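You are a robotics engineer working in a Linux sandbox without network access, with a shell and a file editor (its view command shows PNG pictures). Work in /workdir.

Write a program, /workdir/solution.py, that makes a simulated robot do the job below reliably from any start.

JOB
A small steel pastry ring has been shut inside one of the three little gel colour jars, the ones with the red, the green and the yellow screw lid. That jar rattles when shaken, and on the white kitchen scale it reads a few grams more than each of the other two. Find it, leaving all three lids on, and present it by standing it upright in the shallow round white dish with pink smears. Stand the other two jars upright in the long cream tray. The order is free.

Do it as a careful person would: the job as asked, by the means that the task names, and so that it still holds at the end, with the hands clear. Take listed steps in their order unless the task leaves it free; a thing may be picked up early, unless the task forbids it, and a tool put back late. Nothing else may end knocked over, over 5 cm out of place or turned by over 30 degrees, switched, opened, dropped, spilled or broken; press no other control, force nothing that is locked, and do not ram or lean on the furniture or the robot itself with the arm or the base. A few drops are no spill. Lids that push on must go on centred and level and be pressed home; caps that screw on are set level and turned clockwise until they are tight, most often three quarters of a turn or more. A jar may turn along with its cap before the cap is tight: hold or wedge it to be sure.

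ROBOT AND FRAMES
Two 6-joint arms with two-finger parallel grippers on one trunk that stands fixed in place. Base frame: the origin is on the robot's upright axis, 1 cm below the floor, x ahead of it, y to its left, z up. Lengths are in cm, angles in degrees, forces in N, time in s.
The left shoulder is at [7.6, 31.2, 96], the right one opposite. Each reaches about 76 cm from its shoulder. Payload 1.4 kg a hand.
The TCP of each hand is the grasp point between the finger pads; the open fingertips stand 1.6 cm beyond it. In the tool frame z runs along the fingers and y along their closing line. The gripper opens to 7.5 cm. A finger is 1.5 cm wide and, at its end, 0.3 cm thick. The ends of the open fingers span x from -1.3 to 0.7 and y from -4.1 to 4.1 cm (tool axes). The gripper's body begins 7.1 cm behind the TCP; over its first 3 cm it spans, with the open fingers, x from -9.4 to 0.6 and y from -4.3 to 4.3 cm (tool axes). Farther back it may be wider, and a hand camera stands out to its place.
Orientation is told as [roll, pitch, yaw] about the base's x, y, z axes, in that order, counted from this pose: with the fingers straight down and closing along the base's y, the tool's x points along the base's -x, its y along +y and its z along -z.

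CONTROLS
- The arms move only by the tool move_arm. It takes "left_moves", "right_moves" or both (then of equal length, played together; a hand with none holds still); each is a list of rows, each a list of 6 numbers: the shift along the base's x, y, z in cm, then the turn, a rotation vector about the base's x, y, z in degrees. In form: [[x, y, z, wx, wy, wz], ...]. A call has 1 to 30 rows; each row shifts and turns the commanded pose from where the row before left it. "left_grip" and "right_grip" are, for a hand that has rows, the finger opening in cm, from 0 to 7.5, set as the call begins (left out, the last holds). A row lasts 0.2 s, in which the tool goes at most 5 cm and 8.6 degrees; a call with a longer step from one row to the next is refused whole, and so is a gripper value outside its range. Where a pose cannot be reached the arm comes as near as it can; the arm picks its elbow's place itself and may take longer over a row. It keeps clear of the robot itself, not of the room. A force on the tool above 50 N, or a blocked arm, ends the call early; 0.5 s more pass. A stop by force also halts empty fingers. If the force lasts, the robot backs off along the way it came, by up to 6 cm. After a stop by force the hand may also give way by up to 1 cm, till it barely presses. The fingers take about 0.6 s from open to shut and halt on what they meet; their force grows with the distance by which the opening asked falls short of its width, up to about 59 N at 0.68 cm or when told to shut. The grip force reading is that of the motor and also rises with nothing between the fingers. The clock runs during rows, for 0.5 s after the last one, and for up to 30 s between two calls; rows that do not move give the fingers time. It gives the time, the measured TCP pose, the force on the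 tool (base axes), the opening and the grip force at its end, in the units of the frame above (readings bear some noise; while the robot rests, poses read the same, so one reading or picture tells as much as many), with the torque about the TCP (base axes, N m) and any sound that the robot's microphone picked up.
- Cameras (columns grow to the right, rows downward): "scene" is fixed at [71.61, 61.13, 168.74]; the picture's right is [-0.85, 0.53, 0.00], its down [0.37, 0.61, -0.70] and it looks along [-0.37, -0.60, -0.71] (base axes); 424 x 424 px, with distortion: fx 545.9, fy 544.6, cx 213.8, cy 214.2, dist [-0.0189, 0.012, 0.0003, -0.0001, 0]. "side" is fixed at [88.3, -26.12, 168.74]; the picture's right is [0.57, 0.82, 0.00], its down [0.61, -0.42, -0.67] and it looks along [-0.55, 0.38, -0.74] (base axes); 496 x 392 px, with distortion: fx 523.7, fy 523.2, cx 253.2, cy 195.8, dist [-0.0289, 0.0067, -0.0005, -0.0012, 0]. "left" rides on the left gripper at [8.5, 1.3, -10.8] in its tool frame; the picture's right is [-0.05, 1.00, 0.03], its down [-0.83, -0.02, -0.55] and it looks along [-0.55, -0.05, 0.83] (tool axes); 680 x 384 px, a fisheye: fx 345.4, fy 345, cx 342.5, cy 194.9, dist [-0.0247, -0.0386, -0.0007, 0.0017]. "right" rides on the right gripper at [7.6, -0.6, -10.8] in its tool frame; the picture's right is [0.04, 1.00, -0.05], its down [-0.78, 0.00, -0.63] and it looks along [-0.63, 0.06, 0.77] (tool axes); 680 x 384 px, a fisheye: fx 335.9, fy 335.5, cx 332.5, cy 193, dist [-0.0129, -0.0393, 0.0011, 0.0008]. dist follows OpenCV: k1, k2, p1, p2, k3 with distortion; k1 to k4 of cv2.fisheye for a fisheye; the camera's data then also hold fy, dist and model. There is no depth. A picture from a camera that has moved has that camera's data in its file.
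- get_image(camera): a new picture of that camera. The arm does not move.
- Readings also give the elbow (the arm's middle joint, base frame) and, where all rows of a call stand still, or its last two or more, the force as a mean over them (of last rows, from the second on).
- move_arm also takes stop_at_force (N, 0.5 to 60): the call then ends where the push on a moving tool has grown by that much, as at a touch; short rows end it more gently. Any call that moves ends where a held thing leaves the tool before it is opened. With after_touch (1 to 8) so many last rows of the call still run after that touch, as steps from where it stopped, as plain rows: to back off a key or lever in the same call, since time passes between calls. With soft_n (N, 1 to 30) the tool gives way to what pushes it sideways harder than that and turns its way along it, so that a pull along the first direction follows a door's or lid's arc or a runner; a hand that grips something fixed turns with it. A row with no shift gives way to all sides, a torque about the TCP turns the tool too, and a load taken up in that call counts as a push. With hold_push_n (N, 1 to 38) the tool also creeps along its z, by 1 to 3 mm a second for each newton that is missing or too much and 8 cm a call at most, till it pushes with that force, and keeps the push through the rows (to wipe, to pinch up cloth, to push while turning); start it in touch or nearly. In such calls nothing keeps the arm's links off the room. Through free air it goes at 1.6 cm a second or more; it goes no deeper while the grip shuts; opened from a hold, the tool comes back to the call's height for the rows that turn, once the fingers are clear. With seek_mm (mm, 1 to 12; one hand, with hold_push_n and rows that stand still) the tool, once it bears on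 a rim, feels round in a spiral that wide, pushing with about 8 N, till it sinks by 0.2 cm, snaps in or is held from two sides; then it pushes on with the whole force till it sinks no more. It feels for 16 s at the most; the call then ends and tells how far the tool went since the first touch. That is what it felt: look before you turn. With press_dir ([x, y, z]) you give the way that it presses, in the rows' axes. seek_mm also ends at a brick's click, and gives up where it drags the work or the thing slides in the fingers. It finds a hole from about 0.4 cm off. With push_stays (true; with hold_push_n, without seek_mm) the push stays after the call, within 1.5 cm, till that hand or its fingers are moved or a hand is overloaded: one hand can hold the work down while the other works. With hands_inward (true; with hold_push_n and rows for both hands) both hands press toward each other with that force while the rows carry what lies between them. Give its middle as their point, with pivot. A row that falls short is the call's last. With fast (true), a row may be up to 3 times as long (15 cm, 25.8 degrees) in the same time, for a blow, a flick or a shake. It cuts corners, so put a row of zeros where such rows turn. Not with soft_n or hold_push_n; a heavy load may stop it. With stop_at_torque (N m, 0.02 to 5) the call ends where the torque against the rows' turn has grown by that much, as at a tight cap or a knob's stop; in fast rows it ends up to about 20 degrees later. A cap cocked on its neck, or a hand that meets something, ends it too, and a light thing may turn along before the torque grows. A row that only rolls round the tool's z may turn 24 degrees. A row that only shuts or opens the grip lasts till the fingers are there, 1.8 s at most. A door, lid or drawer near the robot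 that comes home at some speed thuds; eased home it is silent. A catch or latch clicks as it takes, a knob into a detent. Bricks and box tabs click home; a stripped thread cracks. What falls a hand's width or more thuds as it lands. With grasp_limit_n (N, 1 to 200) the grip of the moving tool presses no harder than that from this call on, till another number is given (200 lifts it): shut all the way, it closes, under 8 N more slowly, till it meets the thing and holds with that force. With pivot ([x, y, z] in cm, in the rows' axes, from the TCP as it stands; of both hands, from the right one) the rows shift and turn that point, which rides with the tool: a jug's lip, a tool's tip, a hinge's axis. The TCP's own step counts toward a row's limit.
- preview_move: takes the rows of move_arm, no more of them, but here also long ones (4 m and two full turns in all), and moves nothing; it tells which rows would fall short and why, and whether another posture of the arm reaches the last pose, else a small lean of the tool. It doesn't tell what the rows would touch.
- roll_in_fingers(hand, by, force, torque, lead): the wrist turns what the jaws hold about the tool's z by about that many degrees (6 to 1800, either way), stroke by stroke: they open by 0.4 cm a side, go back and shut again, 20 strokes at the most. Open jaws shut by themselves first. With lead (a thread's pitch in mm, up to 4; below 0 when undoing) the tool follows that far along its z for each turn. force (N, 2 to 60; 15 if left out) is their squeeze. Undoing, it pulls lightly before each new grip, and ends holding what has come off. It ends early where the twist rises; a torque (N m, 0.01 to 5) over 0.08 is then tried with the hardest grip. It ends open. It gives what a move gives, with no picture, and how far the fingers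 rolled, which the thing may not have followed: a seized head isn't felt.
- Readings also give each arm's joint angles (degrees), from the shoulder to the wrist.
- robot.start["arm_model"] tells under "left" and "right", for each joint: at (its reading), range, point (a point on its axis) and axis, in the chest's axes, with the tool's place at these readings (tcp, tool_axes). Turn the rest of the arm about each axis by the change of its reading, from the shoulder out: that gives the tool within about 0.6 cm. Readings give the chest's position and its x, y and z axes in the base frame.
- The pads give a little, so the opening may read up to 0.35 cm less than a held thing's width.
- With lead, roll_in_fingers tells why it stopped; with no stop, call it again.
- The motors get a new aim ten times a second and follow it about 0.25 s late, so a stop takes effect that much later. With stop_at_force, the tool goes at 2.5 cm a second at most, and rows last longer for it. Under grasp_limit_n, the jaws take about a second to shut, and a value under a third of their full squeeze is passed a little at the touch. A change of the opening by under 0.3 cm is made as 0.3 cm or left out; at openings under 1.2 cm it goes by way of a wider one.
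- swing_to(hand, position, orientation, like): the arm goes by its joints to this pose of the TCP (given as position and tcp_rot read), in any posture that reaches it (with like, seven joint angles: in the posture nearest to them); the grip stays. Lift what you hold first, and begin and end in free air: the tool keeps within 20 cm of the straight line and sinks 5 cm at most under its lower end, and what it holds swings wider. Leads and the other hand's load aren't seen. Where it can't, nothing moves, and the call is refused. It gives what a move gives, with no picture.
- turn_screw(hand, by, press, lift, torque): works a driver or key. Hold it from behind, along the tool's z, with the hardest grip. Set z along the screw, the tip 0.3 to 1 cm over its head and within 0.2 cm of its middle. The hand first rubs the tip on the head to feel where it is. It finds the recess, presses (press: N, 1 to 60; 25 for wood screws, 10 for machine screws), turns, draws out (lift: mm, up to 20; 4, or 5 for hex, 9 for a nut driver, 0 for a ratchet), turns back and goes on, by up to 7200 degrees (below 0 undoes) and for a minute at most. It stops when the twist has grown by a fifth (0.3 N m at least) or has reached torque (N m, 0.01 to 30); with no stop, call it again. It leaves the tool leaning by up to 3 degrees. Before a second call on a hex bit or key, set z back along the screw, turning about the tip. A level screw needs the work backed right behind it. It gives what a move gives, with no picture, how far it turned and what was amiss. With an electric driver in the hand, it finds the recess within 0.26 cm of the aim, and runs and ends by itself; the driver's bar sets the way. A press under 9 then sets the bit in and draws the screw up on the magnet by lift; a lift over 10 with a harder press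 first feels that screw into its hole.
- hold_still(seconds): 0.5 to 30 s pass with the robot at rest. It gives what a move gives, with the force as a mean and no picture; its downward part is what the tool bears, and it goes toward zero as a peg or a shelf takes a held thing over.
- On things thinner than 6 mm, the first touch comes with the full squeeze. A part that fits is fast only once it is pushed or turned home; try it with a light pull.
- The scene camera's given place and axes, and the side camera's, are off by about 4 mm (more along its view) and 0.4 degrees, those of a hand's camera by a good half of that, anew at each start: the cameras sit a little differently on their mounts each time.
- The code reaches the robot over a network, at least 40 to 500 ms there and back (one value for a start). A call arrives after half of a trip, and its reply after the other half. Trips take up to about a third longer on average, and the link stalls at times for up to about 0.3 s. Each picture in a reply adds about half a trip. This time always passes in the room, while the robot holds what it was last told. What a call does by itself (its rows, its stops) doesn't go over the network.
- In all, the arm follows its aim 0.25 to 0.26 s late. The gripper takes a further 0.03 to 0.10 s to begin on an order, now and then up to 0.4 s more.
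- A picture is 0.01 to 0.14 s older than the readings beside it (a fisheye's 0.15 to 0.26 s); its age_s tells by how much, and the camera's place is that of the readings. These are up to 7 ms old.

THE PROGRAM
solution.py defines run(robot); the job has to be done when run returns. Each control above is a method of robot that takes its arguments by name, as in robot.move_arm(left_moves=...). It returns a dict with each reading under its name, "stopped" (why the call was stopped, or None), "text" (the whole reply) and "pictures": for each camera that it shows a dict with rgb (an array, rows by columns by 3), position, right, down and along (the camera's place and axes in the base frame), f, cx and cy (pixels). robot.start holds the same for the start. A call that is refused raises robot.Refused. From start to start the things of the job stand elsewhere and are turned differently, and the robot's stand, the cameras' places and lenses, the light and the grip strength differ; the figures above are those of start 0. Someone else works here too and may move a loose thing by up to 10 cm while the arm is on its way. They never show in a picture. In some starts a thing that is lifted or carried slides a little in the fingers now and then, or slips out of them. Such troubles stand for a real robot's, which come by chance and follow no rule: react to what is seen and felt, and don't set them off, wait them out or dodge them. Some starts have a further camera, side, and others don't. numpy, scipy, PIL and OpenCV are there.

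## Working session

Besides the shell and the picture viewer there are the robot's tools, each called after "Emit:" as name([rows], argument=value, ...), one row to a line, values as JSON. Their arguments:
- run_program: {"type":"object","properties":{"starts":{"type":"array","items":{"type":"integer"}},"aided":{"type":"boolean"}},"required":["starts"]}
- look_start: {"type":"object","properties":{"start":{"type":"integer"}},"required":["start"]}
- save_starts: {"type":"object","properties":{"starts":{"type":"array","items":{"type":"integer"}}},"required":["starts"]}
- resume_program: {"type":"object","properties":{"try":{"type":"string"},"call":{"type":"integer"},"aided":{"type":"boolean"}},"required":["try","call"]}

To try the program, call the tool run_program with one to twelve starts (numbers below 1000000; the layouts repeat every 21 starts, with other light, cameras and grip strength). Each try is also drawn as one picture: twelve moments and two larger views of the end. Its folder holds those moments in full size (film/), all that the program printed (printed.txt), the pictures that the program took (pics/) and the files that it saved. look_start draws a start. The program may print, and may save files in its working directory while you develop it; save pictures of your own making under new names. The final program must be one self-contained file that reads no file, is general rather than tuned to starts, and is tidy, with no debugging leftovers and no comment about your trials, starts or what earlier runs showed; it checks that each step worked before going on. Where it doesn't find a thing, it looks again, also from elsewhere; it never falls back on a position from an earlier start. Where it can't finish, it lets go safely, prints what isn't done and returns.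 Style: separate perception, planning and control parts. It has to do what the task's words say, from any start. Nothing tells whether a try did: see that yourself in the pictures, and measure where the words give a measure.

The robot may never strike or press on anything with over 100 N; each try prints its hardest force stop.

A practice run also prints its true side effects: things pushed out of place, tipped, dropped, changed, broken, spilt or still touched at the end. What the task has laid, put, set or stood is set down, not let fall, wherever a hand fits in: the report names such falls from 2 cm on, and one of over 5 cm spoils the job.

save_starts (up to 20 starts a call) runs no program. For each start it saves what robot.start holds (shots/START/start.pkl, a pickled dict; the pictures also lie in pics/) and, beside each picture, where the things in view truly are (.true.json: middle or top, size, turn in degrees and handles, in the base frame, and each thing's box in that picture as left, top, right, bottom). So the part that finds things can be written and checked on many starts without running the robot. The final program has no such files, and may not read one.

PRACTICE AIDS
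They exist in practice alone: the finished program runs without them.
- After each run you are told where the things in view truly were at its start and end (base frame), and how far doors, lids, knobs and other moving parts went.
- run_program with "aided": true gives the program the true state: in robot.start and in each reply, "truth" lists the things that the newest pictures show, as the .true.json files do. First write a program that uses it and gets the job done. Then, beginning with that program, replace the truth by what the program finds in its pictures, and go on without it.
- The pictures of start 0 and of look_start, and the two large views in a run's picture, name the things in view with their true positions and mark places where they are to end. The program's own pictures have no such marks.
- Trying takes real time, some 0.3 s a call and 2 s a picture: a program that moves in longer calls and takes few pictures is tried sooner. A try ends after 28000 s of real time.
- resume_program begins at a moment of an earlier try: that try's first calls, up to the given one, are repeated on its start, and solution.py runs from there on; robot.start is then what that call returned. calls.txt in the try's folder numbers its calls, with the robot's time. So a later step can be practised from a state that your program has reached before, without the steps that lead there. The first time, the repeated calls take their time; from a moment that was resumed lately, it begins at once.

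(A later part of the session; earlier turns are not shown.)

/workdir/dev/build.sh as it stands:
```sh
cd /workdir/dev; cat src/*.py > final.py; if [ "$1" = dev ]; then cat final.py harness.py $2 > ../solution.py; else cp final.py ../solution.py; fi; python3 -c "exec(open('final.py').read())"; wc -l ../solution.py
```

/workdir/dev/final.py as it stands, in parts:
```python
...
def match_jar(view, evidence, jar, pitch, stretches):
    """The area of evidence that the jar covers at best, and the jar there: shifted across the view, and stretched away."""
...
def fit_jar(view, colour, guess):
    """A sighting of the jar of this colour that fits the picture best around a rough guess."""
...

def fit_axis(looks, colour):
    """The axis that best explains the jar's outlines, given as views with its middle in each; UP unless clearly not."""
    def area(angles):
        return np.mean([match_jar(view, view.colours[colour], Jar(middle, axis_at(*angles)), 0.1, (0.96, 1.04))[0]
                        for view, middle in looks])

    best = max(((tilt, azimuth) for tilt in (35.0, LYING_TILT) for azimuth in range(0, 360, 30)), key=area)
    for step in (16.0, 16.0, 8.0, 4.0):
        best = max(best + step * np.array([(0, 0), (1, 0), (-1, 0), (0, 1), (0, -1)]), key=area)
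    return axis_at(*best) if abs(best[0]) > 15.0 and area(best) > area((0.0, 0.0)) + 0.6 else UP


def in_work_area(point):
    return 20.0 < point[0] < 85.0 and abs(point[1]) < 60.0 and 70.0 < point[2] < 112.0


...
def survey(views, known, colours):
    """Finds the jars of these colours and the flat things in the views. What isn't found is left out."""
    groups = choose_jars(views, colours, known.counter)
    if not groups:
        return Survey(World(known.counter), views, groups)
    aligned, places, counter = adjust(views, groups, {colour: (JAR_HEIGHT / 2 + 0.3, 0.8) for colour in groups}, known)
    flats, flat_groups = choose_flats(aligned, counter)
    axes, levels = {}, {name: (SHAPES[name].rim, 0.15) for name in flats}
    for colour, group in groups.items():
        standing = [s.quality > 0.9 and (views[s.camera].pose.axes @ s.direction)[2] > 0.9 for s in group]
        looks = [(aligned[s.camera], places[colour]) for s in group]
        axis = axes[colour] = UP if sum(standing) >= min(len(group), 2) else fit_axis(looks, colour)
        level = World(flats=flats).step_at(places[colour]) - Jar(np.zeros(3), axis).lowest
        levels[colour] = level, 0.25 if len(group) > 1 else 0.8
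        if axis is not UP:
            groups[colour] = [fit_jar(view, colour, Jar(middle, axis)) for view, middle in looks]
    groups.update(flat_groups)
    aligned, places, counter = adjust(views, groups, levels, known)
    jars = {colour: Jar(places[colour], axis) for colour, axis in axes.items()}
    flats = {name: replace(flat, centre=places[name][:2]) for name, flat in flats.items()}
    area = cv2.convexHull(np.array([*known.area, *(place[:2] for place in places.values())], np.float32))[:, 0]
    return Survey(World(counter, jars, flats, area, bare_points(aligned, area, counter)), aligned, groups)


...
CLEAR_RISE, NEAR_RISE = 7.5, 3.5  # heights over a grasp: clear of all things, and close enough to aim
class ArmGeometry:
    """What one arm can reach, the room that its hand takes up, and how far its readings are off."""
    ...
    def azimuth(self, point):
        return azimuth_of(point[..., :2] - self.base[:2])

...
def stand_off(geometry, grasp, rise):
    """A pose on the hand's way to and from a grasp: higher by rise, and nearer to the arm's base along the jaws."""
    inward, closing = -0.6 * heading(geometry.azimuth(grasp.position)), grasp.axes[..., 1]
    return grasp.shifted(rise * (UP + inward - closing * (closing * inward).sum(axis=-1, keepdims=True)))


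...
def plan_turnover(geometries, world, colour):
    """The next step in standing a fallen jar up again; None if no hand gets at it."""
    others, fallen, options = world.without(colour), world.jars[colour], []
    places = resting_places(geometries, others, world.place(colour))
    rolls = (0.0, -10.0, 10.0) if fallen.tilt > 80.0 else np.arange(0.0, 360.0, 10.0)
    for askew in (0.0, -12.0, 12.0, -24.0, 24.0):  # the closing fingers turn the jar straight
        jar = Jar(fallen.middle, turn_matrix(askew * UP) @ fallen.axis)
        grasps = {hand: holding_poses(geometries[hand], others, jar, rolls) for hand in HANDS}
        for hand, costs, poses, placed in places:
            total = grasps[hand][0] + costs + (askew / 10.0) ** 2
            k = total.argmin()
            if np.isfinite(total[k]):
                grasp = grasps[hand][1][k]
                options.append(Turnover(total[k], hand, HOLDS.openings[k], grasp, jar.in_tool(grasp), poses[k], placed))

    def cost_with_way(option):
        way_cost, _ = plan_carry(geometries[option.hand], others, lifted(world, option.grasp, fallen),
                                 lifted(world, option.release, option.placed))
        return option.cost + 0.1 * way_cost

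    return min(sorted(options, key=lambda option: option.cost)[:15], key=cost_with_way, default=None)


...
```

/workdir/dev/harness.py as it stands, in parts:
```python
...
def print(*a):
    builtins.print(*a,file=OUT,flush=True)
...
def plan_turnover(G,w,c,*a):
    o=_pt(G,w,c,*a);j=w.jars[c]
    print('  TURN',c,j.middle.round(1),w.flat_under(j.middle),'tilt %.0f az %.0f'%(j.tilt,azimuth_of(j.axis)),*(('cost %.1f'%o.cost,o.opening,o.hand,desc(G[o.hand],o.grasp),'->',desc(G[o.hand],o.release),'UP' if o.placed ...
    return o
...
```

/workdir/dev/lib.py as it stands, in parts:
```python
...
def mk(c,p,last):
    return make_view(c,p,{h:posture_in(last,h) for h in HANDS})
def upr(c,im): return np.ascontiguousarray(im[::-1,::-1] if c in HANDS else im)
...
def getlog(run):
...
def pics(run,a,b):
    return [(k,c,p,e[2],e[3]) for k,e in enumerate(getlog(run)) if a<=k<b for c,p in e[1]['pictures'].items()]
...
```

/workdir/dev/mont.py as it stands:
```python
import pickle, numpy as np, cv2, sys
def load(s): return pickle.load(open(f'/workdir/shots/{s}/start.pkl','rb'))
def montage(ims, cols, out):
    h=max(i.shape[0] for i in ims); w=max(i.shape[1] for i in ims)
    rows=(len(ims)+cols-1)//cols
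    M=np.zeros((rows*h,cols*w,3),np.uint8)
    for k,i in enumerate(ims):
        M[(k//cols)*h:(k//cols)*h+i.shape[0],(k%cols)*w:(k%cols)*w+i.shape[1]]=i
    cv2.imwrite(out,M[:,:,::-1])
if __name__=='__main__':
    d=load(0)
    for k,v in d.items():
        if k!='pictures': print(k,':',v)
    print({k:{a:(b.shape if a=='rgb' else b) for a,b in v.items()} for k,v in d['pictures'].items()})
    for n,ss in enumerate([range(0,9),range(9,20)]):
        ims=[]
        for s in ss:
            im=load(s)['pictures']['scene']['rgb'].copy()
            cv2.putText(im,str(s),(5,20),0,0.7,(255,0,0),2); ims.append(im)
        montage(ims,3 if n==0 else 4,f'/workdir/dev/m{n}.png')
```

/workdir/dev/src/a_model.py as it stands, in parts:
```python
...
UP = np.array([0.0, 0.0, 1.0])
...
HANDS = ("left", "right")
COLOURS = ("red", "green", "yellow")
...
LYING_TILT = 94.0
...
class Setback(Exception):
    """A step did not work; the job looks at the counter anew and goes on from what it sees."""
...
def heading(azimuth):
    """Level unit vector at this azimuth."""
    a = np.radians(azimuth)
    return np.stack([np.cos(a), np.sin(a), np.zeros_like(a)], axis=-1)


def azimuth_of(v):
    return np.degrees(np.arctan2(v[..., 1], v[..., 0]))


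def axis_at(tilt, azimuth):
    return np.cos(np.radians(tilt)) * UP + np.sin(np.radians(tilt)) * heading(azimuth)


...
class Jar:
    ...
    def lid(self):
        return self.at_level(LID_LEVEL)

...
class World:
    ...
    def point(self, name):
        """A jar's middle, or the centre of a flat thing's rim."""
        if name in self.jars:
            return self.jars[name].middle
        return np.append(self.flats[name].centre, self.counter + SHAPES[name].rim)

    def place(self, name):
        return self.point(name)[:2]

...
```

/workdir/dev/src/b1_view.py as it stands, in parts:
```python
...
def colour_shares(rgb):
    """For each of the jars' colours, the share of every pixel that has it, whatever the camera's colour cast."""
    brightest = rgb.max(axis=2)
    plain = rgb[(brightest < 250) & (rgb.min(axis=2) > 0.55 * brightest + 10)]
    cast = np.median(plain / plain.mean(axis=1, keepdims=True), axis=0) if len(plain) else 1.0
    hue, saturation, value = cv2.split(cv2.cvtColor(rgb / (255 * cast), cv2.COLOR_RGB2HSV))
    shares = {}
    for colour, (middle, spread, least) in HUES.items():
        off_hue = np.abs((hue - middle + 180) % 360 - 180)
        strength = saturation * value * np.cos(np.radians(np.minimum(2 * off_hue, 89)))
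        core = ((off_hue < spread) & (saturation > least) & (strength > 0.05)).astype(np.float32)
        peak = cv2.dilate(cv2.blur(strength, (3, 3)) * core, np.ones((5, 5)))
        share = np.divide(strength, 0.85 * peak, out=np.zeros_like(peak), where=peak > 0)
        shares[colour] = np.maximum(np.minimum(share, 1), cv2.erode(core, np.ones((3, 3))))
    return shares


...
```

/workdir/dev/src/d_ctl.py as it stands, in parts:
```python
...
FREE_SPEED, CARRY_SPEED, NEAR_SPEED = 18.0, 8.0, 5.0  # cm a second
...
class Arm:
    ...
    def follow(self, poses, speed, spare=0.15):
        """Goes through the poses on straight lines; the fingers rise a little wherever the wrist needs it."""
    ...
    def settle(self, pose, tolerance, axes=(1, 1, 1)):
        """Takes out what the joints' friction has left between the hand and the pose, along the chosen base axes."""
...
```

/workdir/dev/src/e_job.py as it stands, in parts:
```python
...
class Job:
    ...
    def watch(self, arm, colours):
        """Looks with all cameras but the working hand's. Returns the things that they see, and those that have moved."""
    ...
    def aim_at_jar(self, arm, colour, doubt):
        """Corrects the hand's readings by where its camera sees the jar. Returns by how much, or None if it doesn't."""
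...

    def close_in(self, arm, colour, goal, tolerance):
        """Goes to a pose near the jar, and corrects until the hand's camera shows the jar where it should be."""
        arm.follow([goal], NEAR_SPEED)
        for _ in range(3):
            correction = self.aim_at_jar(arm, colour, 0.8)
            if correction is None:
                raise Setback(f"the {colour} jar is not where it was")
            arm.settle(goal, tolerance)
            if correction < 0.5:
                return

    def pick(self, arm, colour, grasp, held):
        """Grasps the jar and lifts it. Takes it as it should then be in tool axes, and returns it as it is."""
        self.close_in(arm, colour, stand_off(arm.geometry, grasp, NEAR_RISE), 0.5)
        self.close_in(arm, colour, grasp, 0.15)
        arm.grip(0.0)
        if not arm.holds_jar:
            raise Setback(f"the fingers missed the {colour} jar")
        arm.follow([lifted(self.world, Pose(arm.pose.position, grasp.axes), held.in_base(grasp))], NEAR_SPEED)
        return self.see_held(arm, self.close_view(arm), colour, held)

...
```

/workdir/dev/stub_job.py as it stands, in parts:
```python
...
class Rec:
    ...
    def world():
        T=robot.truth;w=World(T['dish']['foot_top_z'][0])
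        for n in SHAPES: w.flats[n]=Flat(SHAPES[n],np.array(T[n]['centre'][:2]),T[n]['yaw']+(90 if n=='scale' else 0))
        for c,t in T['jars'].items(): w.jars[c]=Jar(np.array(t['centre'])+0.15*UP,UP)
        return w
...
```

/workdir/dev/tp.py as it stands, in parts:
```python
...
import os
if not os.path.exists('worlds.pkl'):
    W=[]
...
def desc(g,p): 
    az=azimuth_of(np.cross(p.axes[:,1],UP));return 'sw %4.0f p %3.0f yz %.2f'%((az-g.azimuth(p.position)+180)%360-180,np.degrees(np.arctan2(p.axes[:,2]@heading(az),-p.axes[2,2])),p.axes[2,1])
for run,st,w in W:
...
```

View /workdir/dev/m0.png

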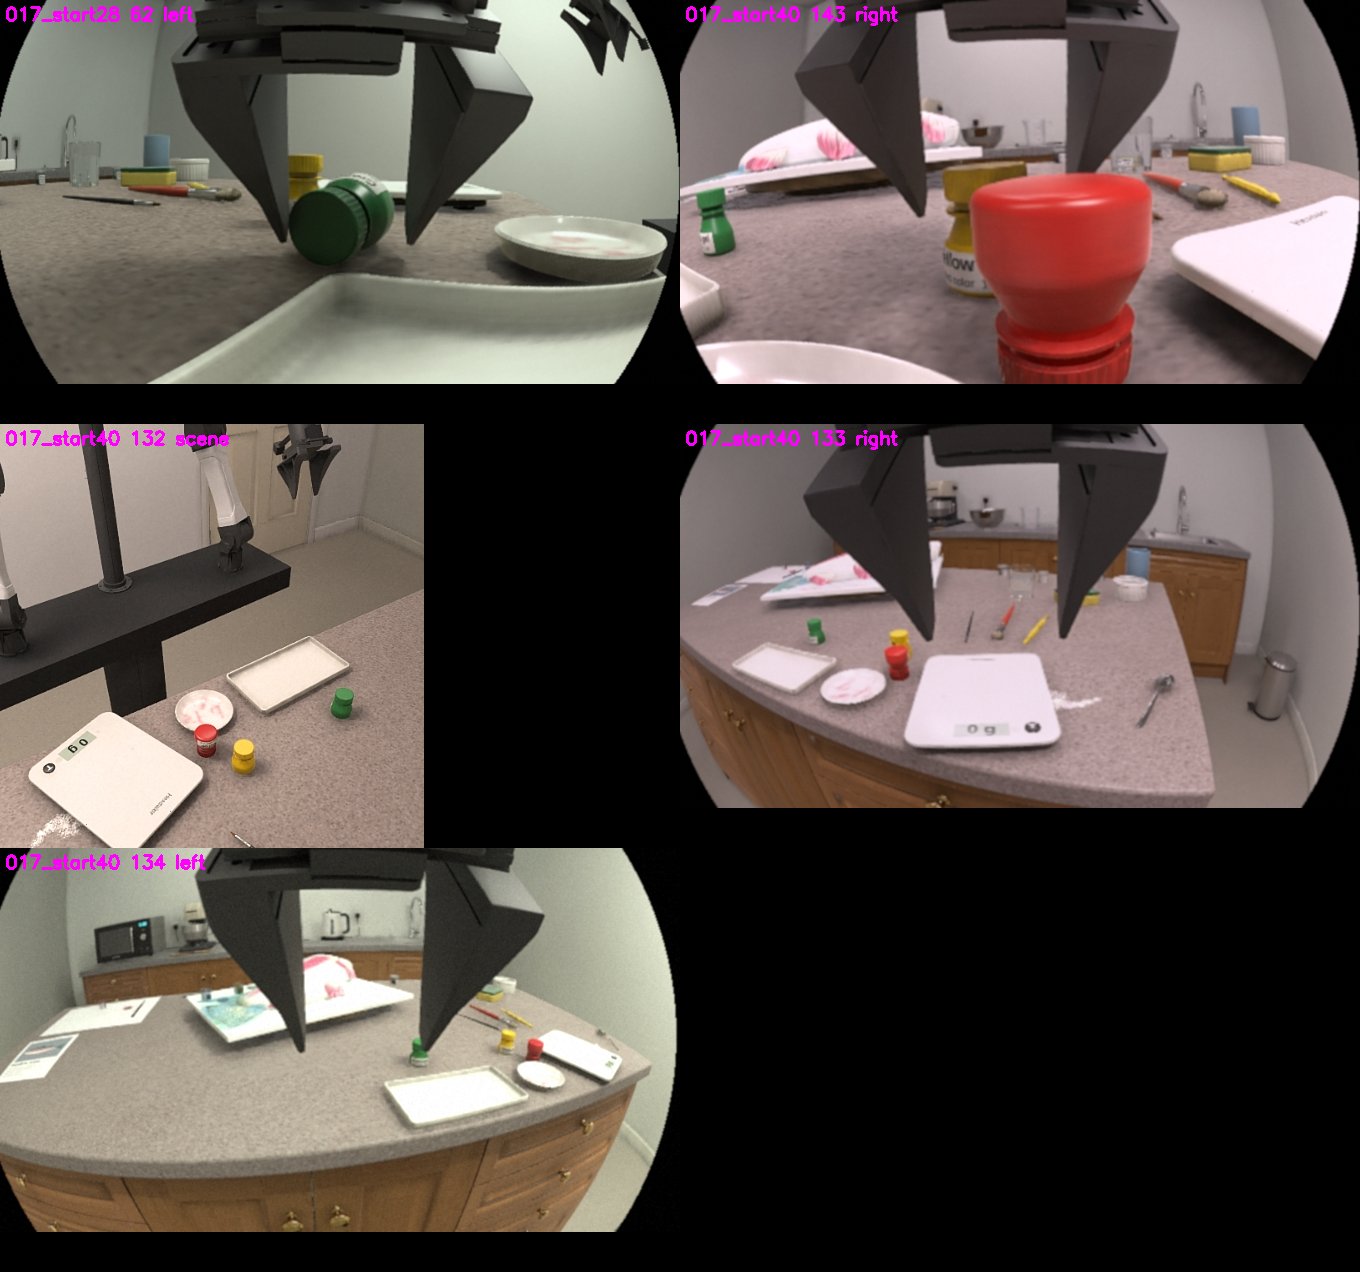

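```bash
cd /workdir/dev; cat > tu.py <<'E'
exec(open('lib.py').read())
import os
def areas(v,col,mid):
    return [match_jar(v,v.colours[col],Jar(mid,ax),0.1,(0.96,1.04))[0] for ax in (UP,-UP)]
for run in sys.argv[2:]:
    L=getlog(run);n=0;grp={}
    for k,e in enumerate(L):
        if e[0].endswith('look_over_counter') and e[1]['pictures']:
            for c,p in e[1]['pictures'].items(): grp[c]=mk(c,p,e[2])
        elif grp:
            n+=1
            if n%int(sys.argv[1])==0:
                T=L[k-1][3];r=survey(grp,World(),COLOURS)
                for col in r.world.jars:
                    if 20<T[col]['tilt']<150: continue
                    g=r.groups[col];d=[np.diff(areas(r.views[s.camera],col,r.world.point(col)))[0] for s in g]
                    print(run[-2:],k,col,T[col]['tilt'],'mean %.2f'%np.mean(d),[(s.camera[:2],round(s.quality,2),round(x,1)) for s,x in zip(g,d)])
            grp={}
E
python3 tu.py 1 017_start40 | sed 's/np.float[0-9]*//g'; (python3 tu.py 3 016_start23 016_start25 016_start34 016_start35 016_start36 > u1.txt &  python3 tu.py 3 016_start37 016_start38 016_start39 016_start41 016_start45 > u2.txt; wait); cat u1.txt u2.txt | sed 's/np.float[0-9]*//g' | sort -k6 -g -r | head -8; cat u1.txt u2.txt | wc -l
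python3 - <<'E'
exec(open('/workdir/dev/lib.py').read())
k,c,p,last,T=pics('017_start28',62,63)[0];v=mk(c,p,last)
j=Jar(np.array(T['green']['centre']),axis_at(94.,90.));s=fit_jar(v,'green',j);print(s.quality,s.place(v),j.middle)
cv2.imwrite('/workdir/dev/m0.png',upr(c,((v.colours['green']+1)*127).astype(np.uint8)))
E
```

```text
40 8 red 0 mean -1.22 [('sc', (0.97), (-0.7)), ('ri', (0.91), (-1.8)), ('le', (0.88), (-1.2))]
40 8 green 0 mean -1.44 [('sc', (0.96), (-0.7)), ('le', (0.93), (-2.3)), ('ri', (0.92), (-1.3))]
40 8 yellow 0 mean -0.96 [('sc', (0.97), (-0.8)), ('le', (0.9), (-2.0)), ('ri', (0.68), (-0.1))]
40 47 green 0 mean -0.74 [('sc', (0.96), (-0.8)), ('ri', (0.91), (-1.3)), ('le', (0.73), (-0.1))]
40 47 yellow 0 mean -1.00 [('sc', (0.97), (-0.8)), ('le', (0.9), (-2.1)), ('ri', (0.68), (-0.1))]
40 90 red 0 mean -0.68 [('sc', (0.96), (-0.6)), ('le', (0.94), (-0.9)), ('ri', (0.9), (-0.5))]
40 90 green 0 mean -0.70 [('sc', (0.96), (-0.7)), ('ri', (0.92), (-1.3)), ('le', (0.75), (-0.1))]
40 90 yellow 0 mean -1.43 [('sc', (0.98), (-0.8)), ('ri', (0.91), (-1.4)), ('le', (0.9), (-2.1))]
40 135 red 180 mean 0.81 [('le', (0.91), (-0.3)), ('ri', (0.91), (0.5)), ('sc', (0.77), (2.2))]
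40 135 green 0 mean -0.68 [('sc', (0.96), (-0.8)), ('ri', (0.91), (-1.1)), ('le', (0.74), (-0.2))]
40 135 yellow 0 mean -0.96 [('sc', (0.97), (-0.8)), ('le', (0.9), (-2.1)), ('ri', (0.8), (0.0))]
41 58 red 0 mean -0.65 [('sc', (0.96), (-0.6)), ('ri', (0.93), (-1.3)), ('le', (0.71), (-0.1))]
37 74 yellow 0 mean -0.67 [('ri', (0.94), (-0.4)), ('le', (0.92), (-1.5)), ('sc', (0.77), (-0.2))]
41 155 red 0 mean -0.68 [('sc', (0.96), (-0.6)), ('ri', (0.93), (-1.4)), ('le', (0.71), (-0.1))]
45 269 yellow 0 mean -0.78 [('si', (0.97), (-1.7)), ('sc', (0.95), (-0.6)), ('le', (0.95), (-0.7)), ('ri', (0.94), (-0.2))]
38 228 yellow 0 mean -0.90 [('sc', (0.96), (-0.7)), ('le', (0.95), (-1.4)), ('ri', (0.88), (-0.6))]
39 63 yellow 0 mean -0.95 [('si', (0.96), (-0.5)), ('sc', (0.94), (-1.2)), ('ri', (0.91), (-2.1)), ('le', (0.62), (-0.0))]
39 159 yellow 0 mean -0.97 [('si', (0.96), (-0.5)), ('sc', (0.94), (-1.1)), ('ri', (0.91), (-2.2)), ('le', (0.69), (-0.0))]
37 162 red 0 mean -0.99 [('sc', (0.97), (-0.6)), ('le', (0.95), (-0.7)), ('ri', (0.94), (-1.8))]
95
0.5013373 [ 58.11807964 -11.34596697  90.20200689] [56.  -2.1 90.8]
```

View /workdir/dev/m0.png

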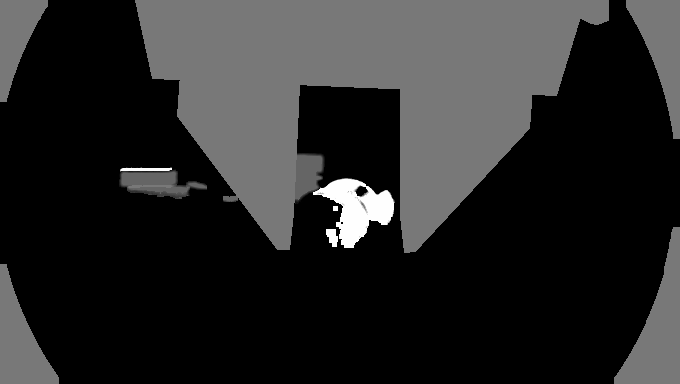

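```bash
cd /workdir/dev; cat > ed.py <<'E'
def sub(f,a,b,n=1):
    f='/workdir/dev/'+f
    s=open(f).read(); assert s.count(a)>=1,(f,a); assert n is None or s.count(a)==n,(f,a,s.count(a)); open(f,'w').write(s.replace(a,b))
A,B1,B2,B3,B4,B5,B6,C,D,E=['src/'+n+'.py' for n in 'a_model b1_view b2_jar b3_flat b4_survey b5_close b6_display c_plan d_ctl e_job'.split()]
E
python3 - <<'X'
exec(open('/workdir/dev/ed.py').read())
s=open('/workdir/dev/'+B2).read();a=s.index('def fit_axis');b=s.index('def in_work_area')
sub(B2,s[a:b],'''def fit_axis(looks, colour, on_end):
    """The axis that best explains the jar's outlines, given as views with its middle in each; UP unless clearly not.

    on_end tells that the jar is known to stand, be it on its foot or on its lid.
    """
    def area(angles):
        return np.mean([match_jar(view, view.colours[colour], Jar(middle, axis_at(*angles)), 0.1, (0.96, 1.04))[0]
                        for view, middle in looks])

    options = [(area((0.0, 0.0)), UP), (area((180.0, 0.0)) - 0.25, -UP)]
    if not on_end:
        best = max(((tilt, azimuth) for tilt in (35.0, LYING_TILT) for azimuth in range(0, 360, 30)), key=area)
        for step in (16.0, 16.0, 8.0, 4.0):
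            best = max(best + step * np.array([(0, 0), (1, 0), (-1, 0), (0, 1), (0, -1)]), key=area)
        if abs(best[0]) > 15.0:
            options.append((area(best) - 0.6, axis_at(*best)))
    return max(options, key=lambda option: option[0])[1]


''')
sub(B4,"UP if sum(standing) >= min(len(group), 2) else fit_axis(looks, colour)","fit_axis(looks, colour, sum(standing) >= min(len(group), 2))")
sub(C,"if fallen.tilt > 80.0 else","if abs(fallen.tilt - LYING_TILT) < 15.0 else")
s=open('/workdir/dev/'+E).read();a=s.index('    def close_in');b=s.index('    def pick')
sub(E,s[a:b],'''    def close_in(self, arm, colour, goal, tolerance):
        """Goes to a pose near the jar and corrects it by the hand's camera. Returns whether that shows the jar."""
        arm.follow([goal], NEAR_SPEED)
        for _ in range(3):
            correction = self.aim_at_jar(arm, colour, 0.8)
            arm.settle(goal, tolerance)
            if correction is None or correction < 0.5:
                break
        return correction is not None

''')
sub(E,'''        self.close_in(arm, colour, stand_off(arm.geometry, grasp, NEAR_RISE), 0.5)
''','''        if not self.close_in(arm, colour, stand_off(arm.geometry, grasp, NEAR_RISE), 0.5):
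            seen, moved = self.watch(arm, COLOURS)
            if moved or colour not in seen:
                raise Setback(f"the {colour} jar is not where it was")
''')
X
python3 - <<'E'
exec(open('/workdir/dev/lib.py').read())
k,c,p,last,T=pics('017_start28',62,63)[0];im=upr(c,p['rgb'])
for y,x in((225,305),(235,315),(215,320),(245,310),(150,250),(150,440),(275,330),(60,340)): print(y,x,im[y-3:y+4,x-3:x+4].reshape(-1,3).mean(0).round(),im[y-3:y+4,x-3:x+4].reshape(-1,3).std(0).round(1))
W=pickle.load(open('worlds.pkl','rb'));rng=np.random.default_rng(0)
def desc(g,p): 
    az=azimuth_of(np.cross(p.axes[:,1],UP));return 'sw %4.0f p %3.0f yz %.2f'%((az-g.azimuth(p.position)+180)%360-180,np.degrees(np.arctan2(p.axes[:,2]@heading(az),-p.axes[2,2])),p.axes[2,1])
for run,st,w in W[:8]:
    G={h:ArmGeometry(st,h) for h in HANDS};c=rng.choice(COLOURS)
    w2=replace(w,jars={**w.jars,c:Jar(w.jars[c].middle,-UP)});t=time.time();o=plan_turnover(G,w2,c)
    if o is None: print('NONE',w.place(c));continue
    g=G[o.hand];print('%.1fs cost %.1f'%(time.time()-t,o.cost),o.opening,o.hand[0],desc(g,o.grasp),'->',desc(g,o.release),'UP' if o.placed.tilt<1 else 'lie',o.placed.middle[:2].round())
E
```

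```text
225 305 [20. 30. 17.] [0.6 1.1 0.6]
235 315 [21. 33. 18.] [0.8 0.7 0.6]
215 320 [21. 33. 18.] [0.9 1.1 1. ]
245 310 [19. 31. 16.] [1.  1.1 0.9]
150 250 [34. 33. 28.] [1.  0.7 0.8]
150 440 [33. 33. 28.] [0.9 0.9 0.8]
275 330 [76. 77. 67.] [32.3 33.9 31.7]
60 340 [25. 24. 21.] [12.3 12.1 11.3]
3.9s cost 12.0 5.4 l sw   -7 p  60 yz 0.00 -> sw  122 p -26 yz 0.00 lie [40. 14.]
4.3s cost 8.1 5.4 r sw -114 p -44 yz 0.00 -> sw   57 p  42 yz 0.00 lie [ 42. -13.]
4.0s cost 9.6 5.4 r sw -113 p -44 yz 0.00 -> sw   39 p  42 yz 0.00 lie [41.  2.]
3.5s cost 11.6 5.4 l sw   45 p  56 yz 0.00 -> sw  113 p -30 yz 0.00 lie [44.  2.]
3.6s cost 9.6 5.4 r sw  120 p -44 yz -0.00 -> sw   77 p  42 yz 0.00 lie [ 47. -10.]
3.5s cost 13.3 5.4 l sw  115 p -44 yz -0.00 -> sw  -55 p  42 yz 0.00 lie [48.  9.]
3.4s cost 8.0 5.4 r sw  120 p -44 yz -0.00 -> sw   37 p  42 yz 0.00 lie [40.  3.]
3.6s cost 9.9 5.4 r sw  106 p -44 yz -0.00 -> sw   66 p  42 yz 0.00 lie [40. -5.]
```

```bash
cd /workdir/dev; sed -i 's/(strength > 0.05)/(strength > 0.03)/' src/b1_view.py; cat ta.py; (python3 ta.py 6 016_start23 016_start25 016_start34 016_start35 016_start36 016_start28 > u1.txt &  python3 ta.py 6 016_start37 016_start38 016_start39 017_start41 016_start45 017_start40 > u2.txt; wait); cat u1.txt u2.txt | cut -c1-170 | tail -50
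```

```text
exec(open('lib.py').read())
# replay all surveys and watches of the runs
def sets(run):
    L=getlog(run);cur=[]
    for k,(tag,r,last,T) in enumerate(L):
        kind=tag.split('/')[-1]
        if k and r['pictures'] and kind in('look_over_counter','watch') and not(cur and (list(r['pictures'])[0] in [c[1] for c in cur] or cur[0][5]!=kind)):
            c,p=list(r['pictures'].items())[0];cur.append((k,c,p,last,T,kind))
        elif cur: yield cur;cur=[]
    if cur: yield cur
def main(runs,mx):
  for run in runs:
    w=World();n=0
    for S in sets(run):
        n+=1
        if n>mx: break
        views={c:mk(c,p,last) for k,c,p,last,T,kind in S};k,_,_,last,T,kind=S[-1]
        cols=[c for c in COLOURS if T[c]['foot_top_z'][0]-T['dish']['foot_top_z'][0]<2.2]
        DBG.clear();t=time.time();s=survey(views,w,cols);t=time.time()-t
        names=[n for n in THINGS if s.world.has(n)]
        if not names: print(run,k,kind,'nothing');continue
        D=np.array([s.world.place(n)-T[n]['centre'][:2] for n in names]);D=np.linalg.norm(D-np.median(D,axis=0),axis=1)
        out=[f'err {n} {d:.1f}' for n,d in zip(names,D) if d>0.8]+['miss '+n for n in (*cols,*SHAPES) if n not in names]
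        if kind=='watch': out+=['MOVED '+n for n in names if s.shows_moved(n,w)]
        else:
            w=replace(w.joined(s.world,THINGS),counter=s.world.counter)
            done=[d[0] for d in DBG]
            for c in s.world.jars:
                if c not in done: fit_axis([(s.views[g.camera],s.world.jars[c].middle) for g in s.groups[c]],c)
        out+=[f'TILT {c} {j.tilt:.0f} az {azimuth_of(j.axis):.0f} true {T[c]["tilt"]} {T[c]["yaw"]}' for c,j in s.world.jars.items() if j.tilt>3 or T[c]['tilt']>3]
        out+=[f'ax {c} {b} gain {g:.2f} n{len(s.groups[c])}' for c,b,g,a in DBG if g>0.15]
        if out: print(run[-2:],k,kind[:5],'%.1fs'%t,'; '.join(out),flush=True)
if __name__=='__main__': main(sys.argv[2:],int(sys.argv[1]))Traceback (most recent call last):
  File "/workdir/dev/ta.py", line 33, in <module>
    if __name__=='__main__': main(sys.argv[2:],int(sys.argv[1]))
                             ~~~~^^^^^^^^^^^^^^^^^^^^^^^^^^^^^^^
  File "/workdir/dev/ta.py", line 19, in main
    DBG.clear();t=time.time();s=survey(views,w,cols);t=time.time()-t
    ^^^
NameError: name 'DBG' is not defined
Traceback (most recent call last):
  File "/workdir/dev/ta.py", line 33, in <module>
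    if __name__=='__main__': main(sys.argv[2:],int(sys.argv[1]))
                             ~~~~^^^^^^^^^^^^^^^^^^^^^^^^^^^^^^^
  File "/workdir/dev/ta.py", line 19, in main
    DBG.clear();t=time.time();s=survey(views,w,cols);t=time.time()-t
    ^^^
NameError: name 'DBG' is not defined
```

```bash
cd /workdir/dev; sed -i -e 's/DBG.clear();//' -e '/done=\[d\[0\]/,+2d' -e '/for c,b,g,a in DBG/d' ta.py; (python3 ta.py 14 016_start23 016_start25 016_start34 016_start35 016_start36 016_start28 > u1.txt &  python3 ta.py 14 016_start37 016_start38 016_start39 017_start41 016_start45 017_start40 > u2.txt; wait); cat u1.txt u2.txt | cut -c1-170 | tail -50
```

```text
23 87 watch 0.9s miss scale
25 81 watch 1.3s err tray 1.0; miss scale
25 110 watch 0.7s miss scale
34 80 watch 1.6s miss dish; miss tray
28 36 look_ 3.5s TILT yellow 94 az -150 true 94 -59.0
28 40 watch 2.4s TILT yellow 94 az -154 true 94 -59.0
28 144 watch 1.6s miss yellow
37 32 look_ 2.6s TILT red 94 az 176 true 94 -92.0
37 35 watch 1.8s TILT red 98 az 180 true 94 -92.0
37 150 watch 0.8s miss yellow
38 11 watch 1.3s err tray 0.9
38 24 watch 1.1s err tray 0.8
38 30 watch 1.0s err tray 0.8
38 53 watch 1.2s err tray 0.9
38 65 watch 1.1s err tray 0.8
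38 78 watch 0.9s err tray 1.0
38 106 watch 0.7s miss tray
38 114 watch 0.7s err tray 1.0
41 42 look_ 2.6s TILT red 94 az -102 true 94 167.0
41 46 watch 2.4s TILT red 98 az -106 true 94 167.0
41 86 look_ 2.5s TILT red 94 az 176 true 94 92.0
41 90 watch 2.2s TILT red 94 az 176 true 94 92.0
41 169 look_ 2.5s TILT yellow 98 az 128 true 94 -148.0
41 173 watch 1.7s TILT yellow 98 az 128 true 94 -148.0
41 205 look_ 2.6s TILT yellow 98 az 142 true 94 -154.0
41 209 watch 2.0s TILT yellow 98 az 142 true 94 -154.0
41 256 watch 1.5s err tray 0.8
45 128 look_ 3.6s TILT yellow 94 az 42 true 94 -42.0
45 132 watch 2.4s TILT yellow 94 az 42 true 94 -42.0
40 46 look_ 3.1s TILT red 98 az -98 true 94 -24.0
40 50 watch 2.6s TILT red 94 az -94 true 94 -24.0
40 134 look_ 3.1s TILT red 180 az -180 true 180 -110.0
40 138 watch 2.5s TILT red 180 az -180 true 180 -110.0
40 148 look_ 3.0s TILT red 180 az -180 true 180 -110.0
```

```bash
cd /workdir/dev; sh build.sh dev; df -h /workdir | tail -1; du -sh /workdir/runs
```

```text
1695 ../solution.py
/dev/vda        252G  6.0G   76G   8% /
4.3G	/workdir/runs
```

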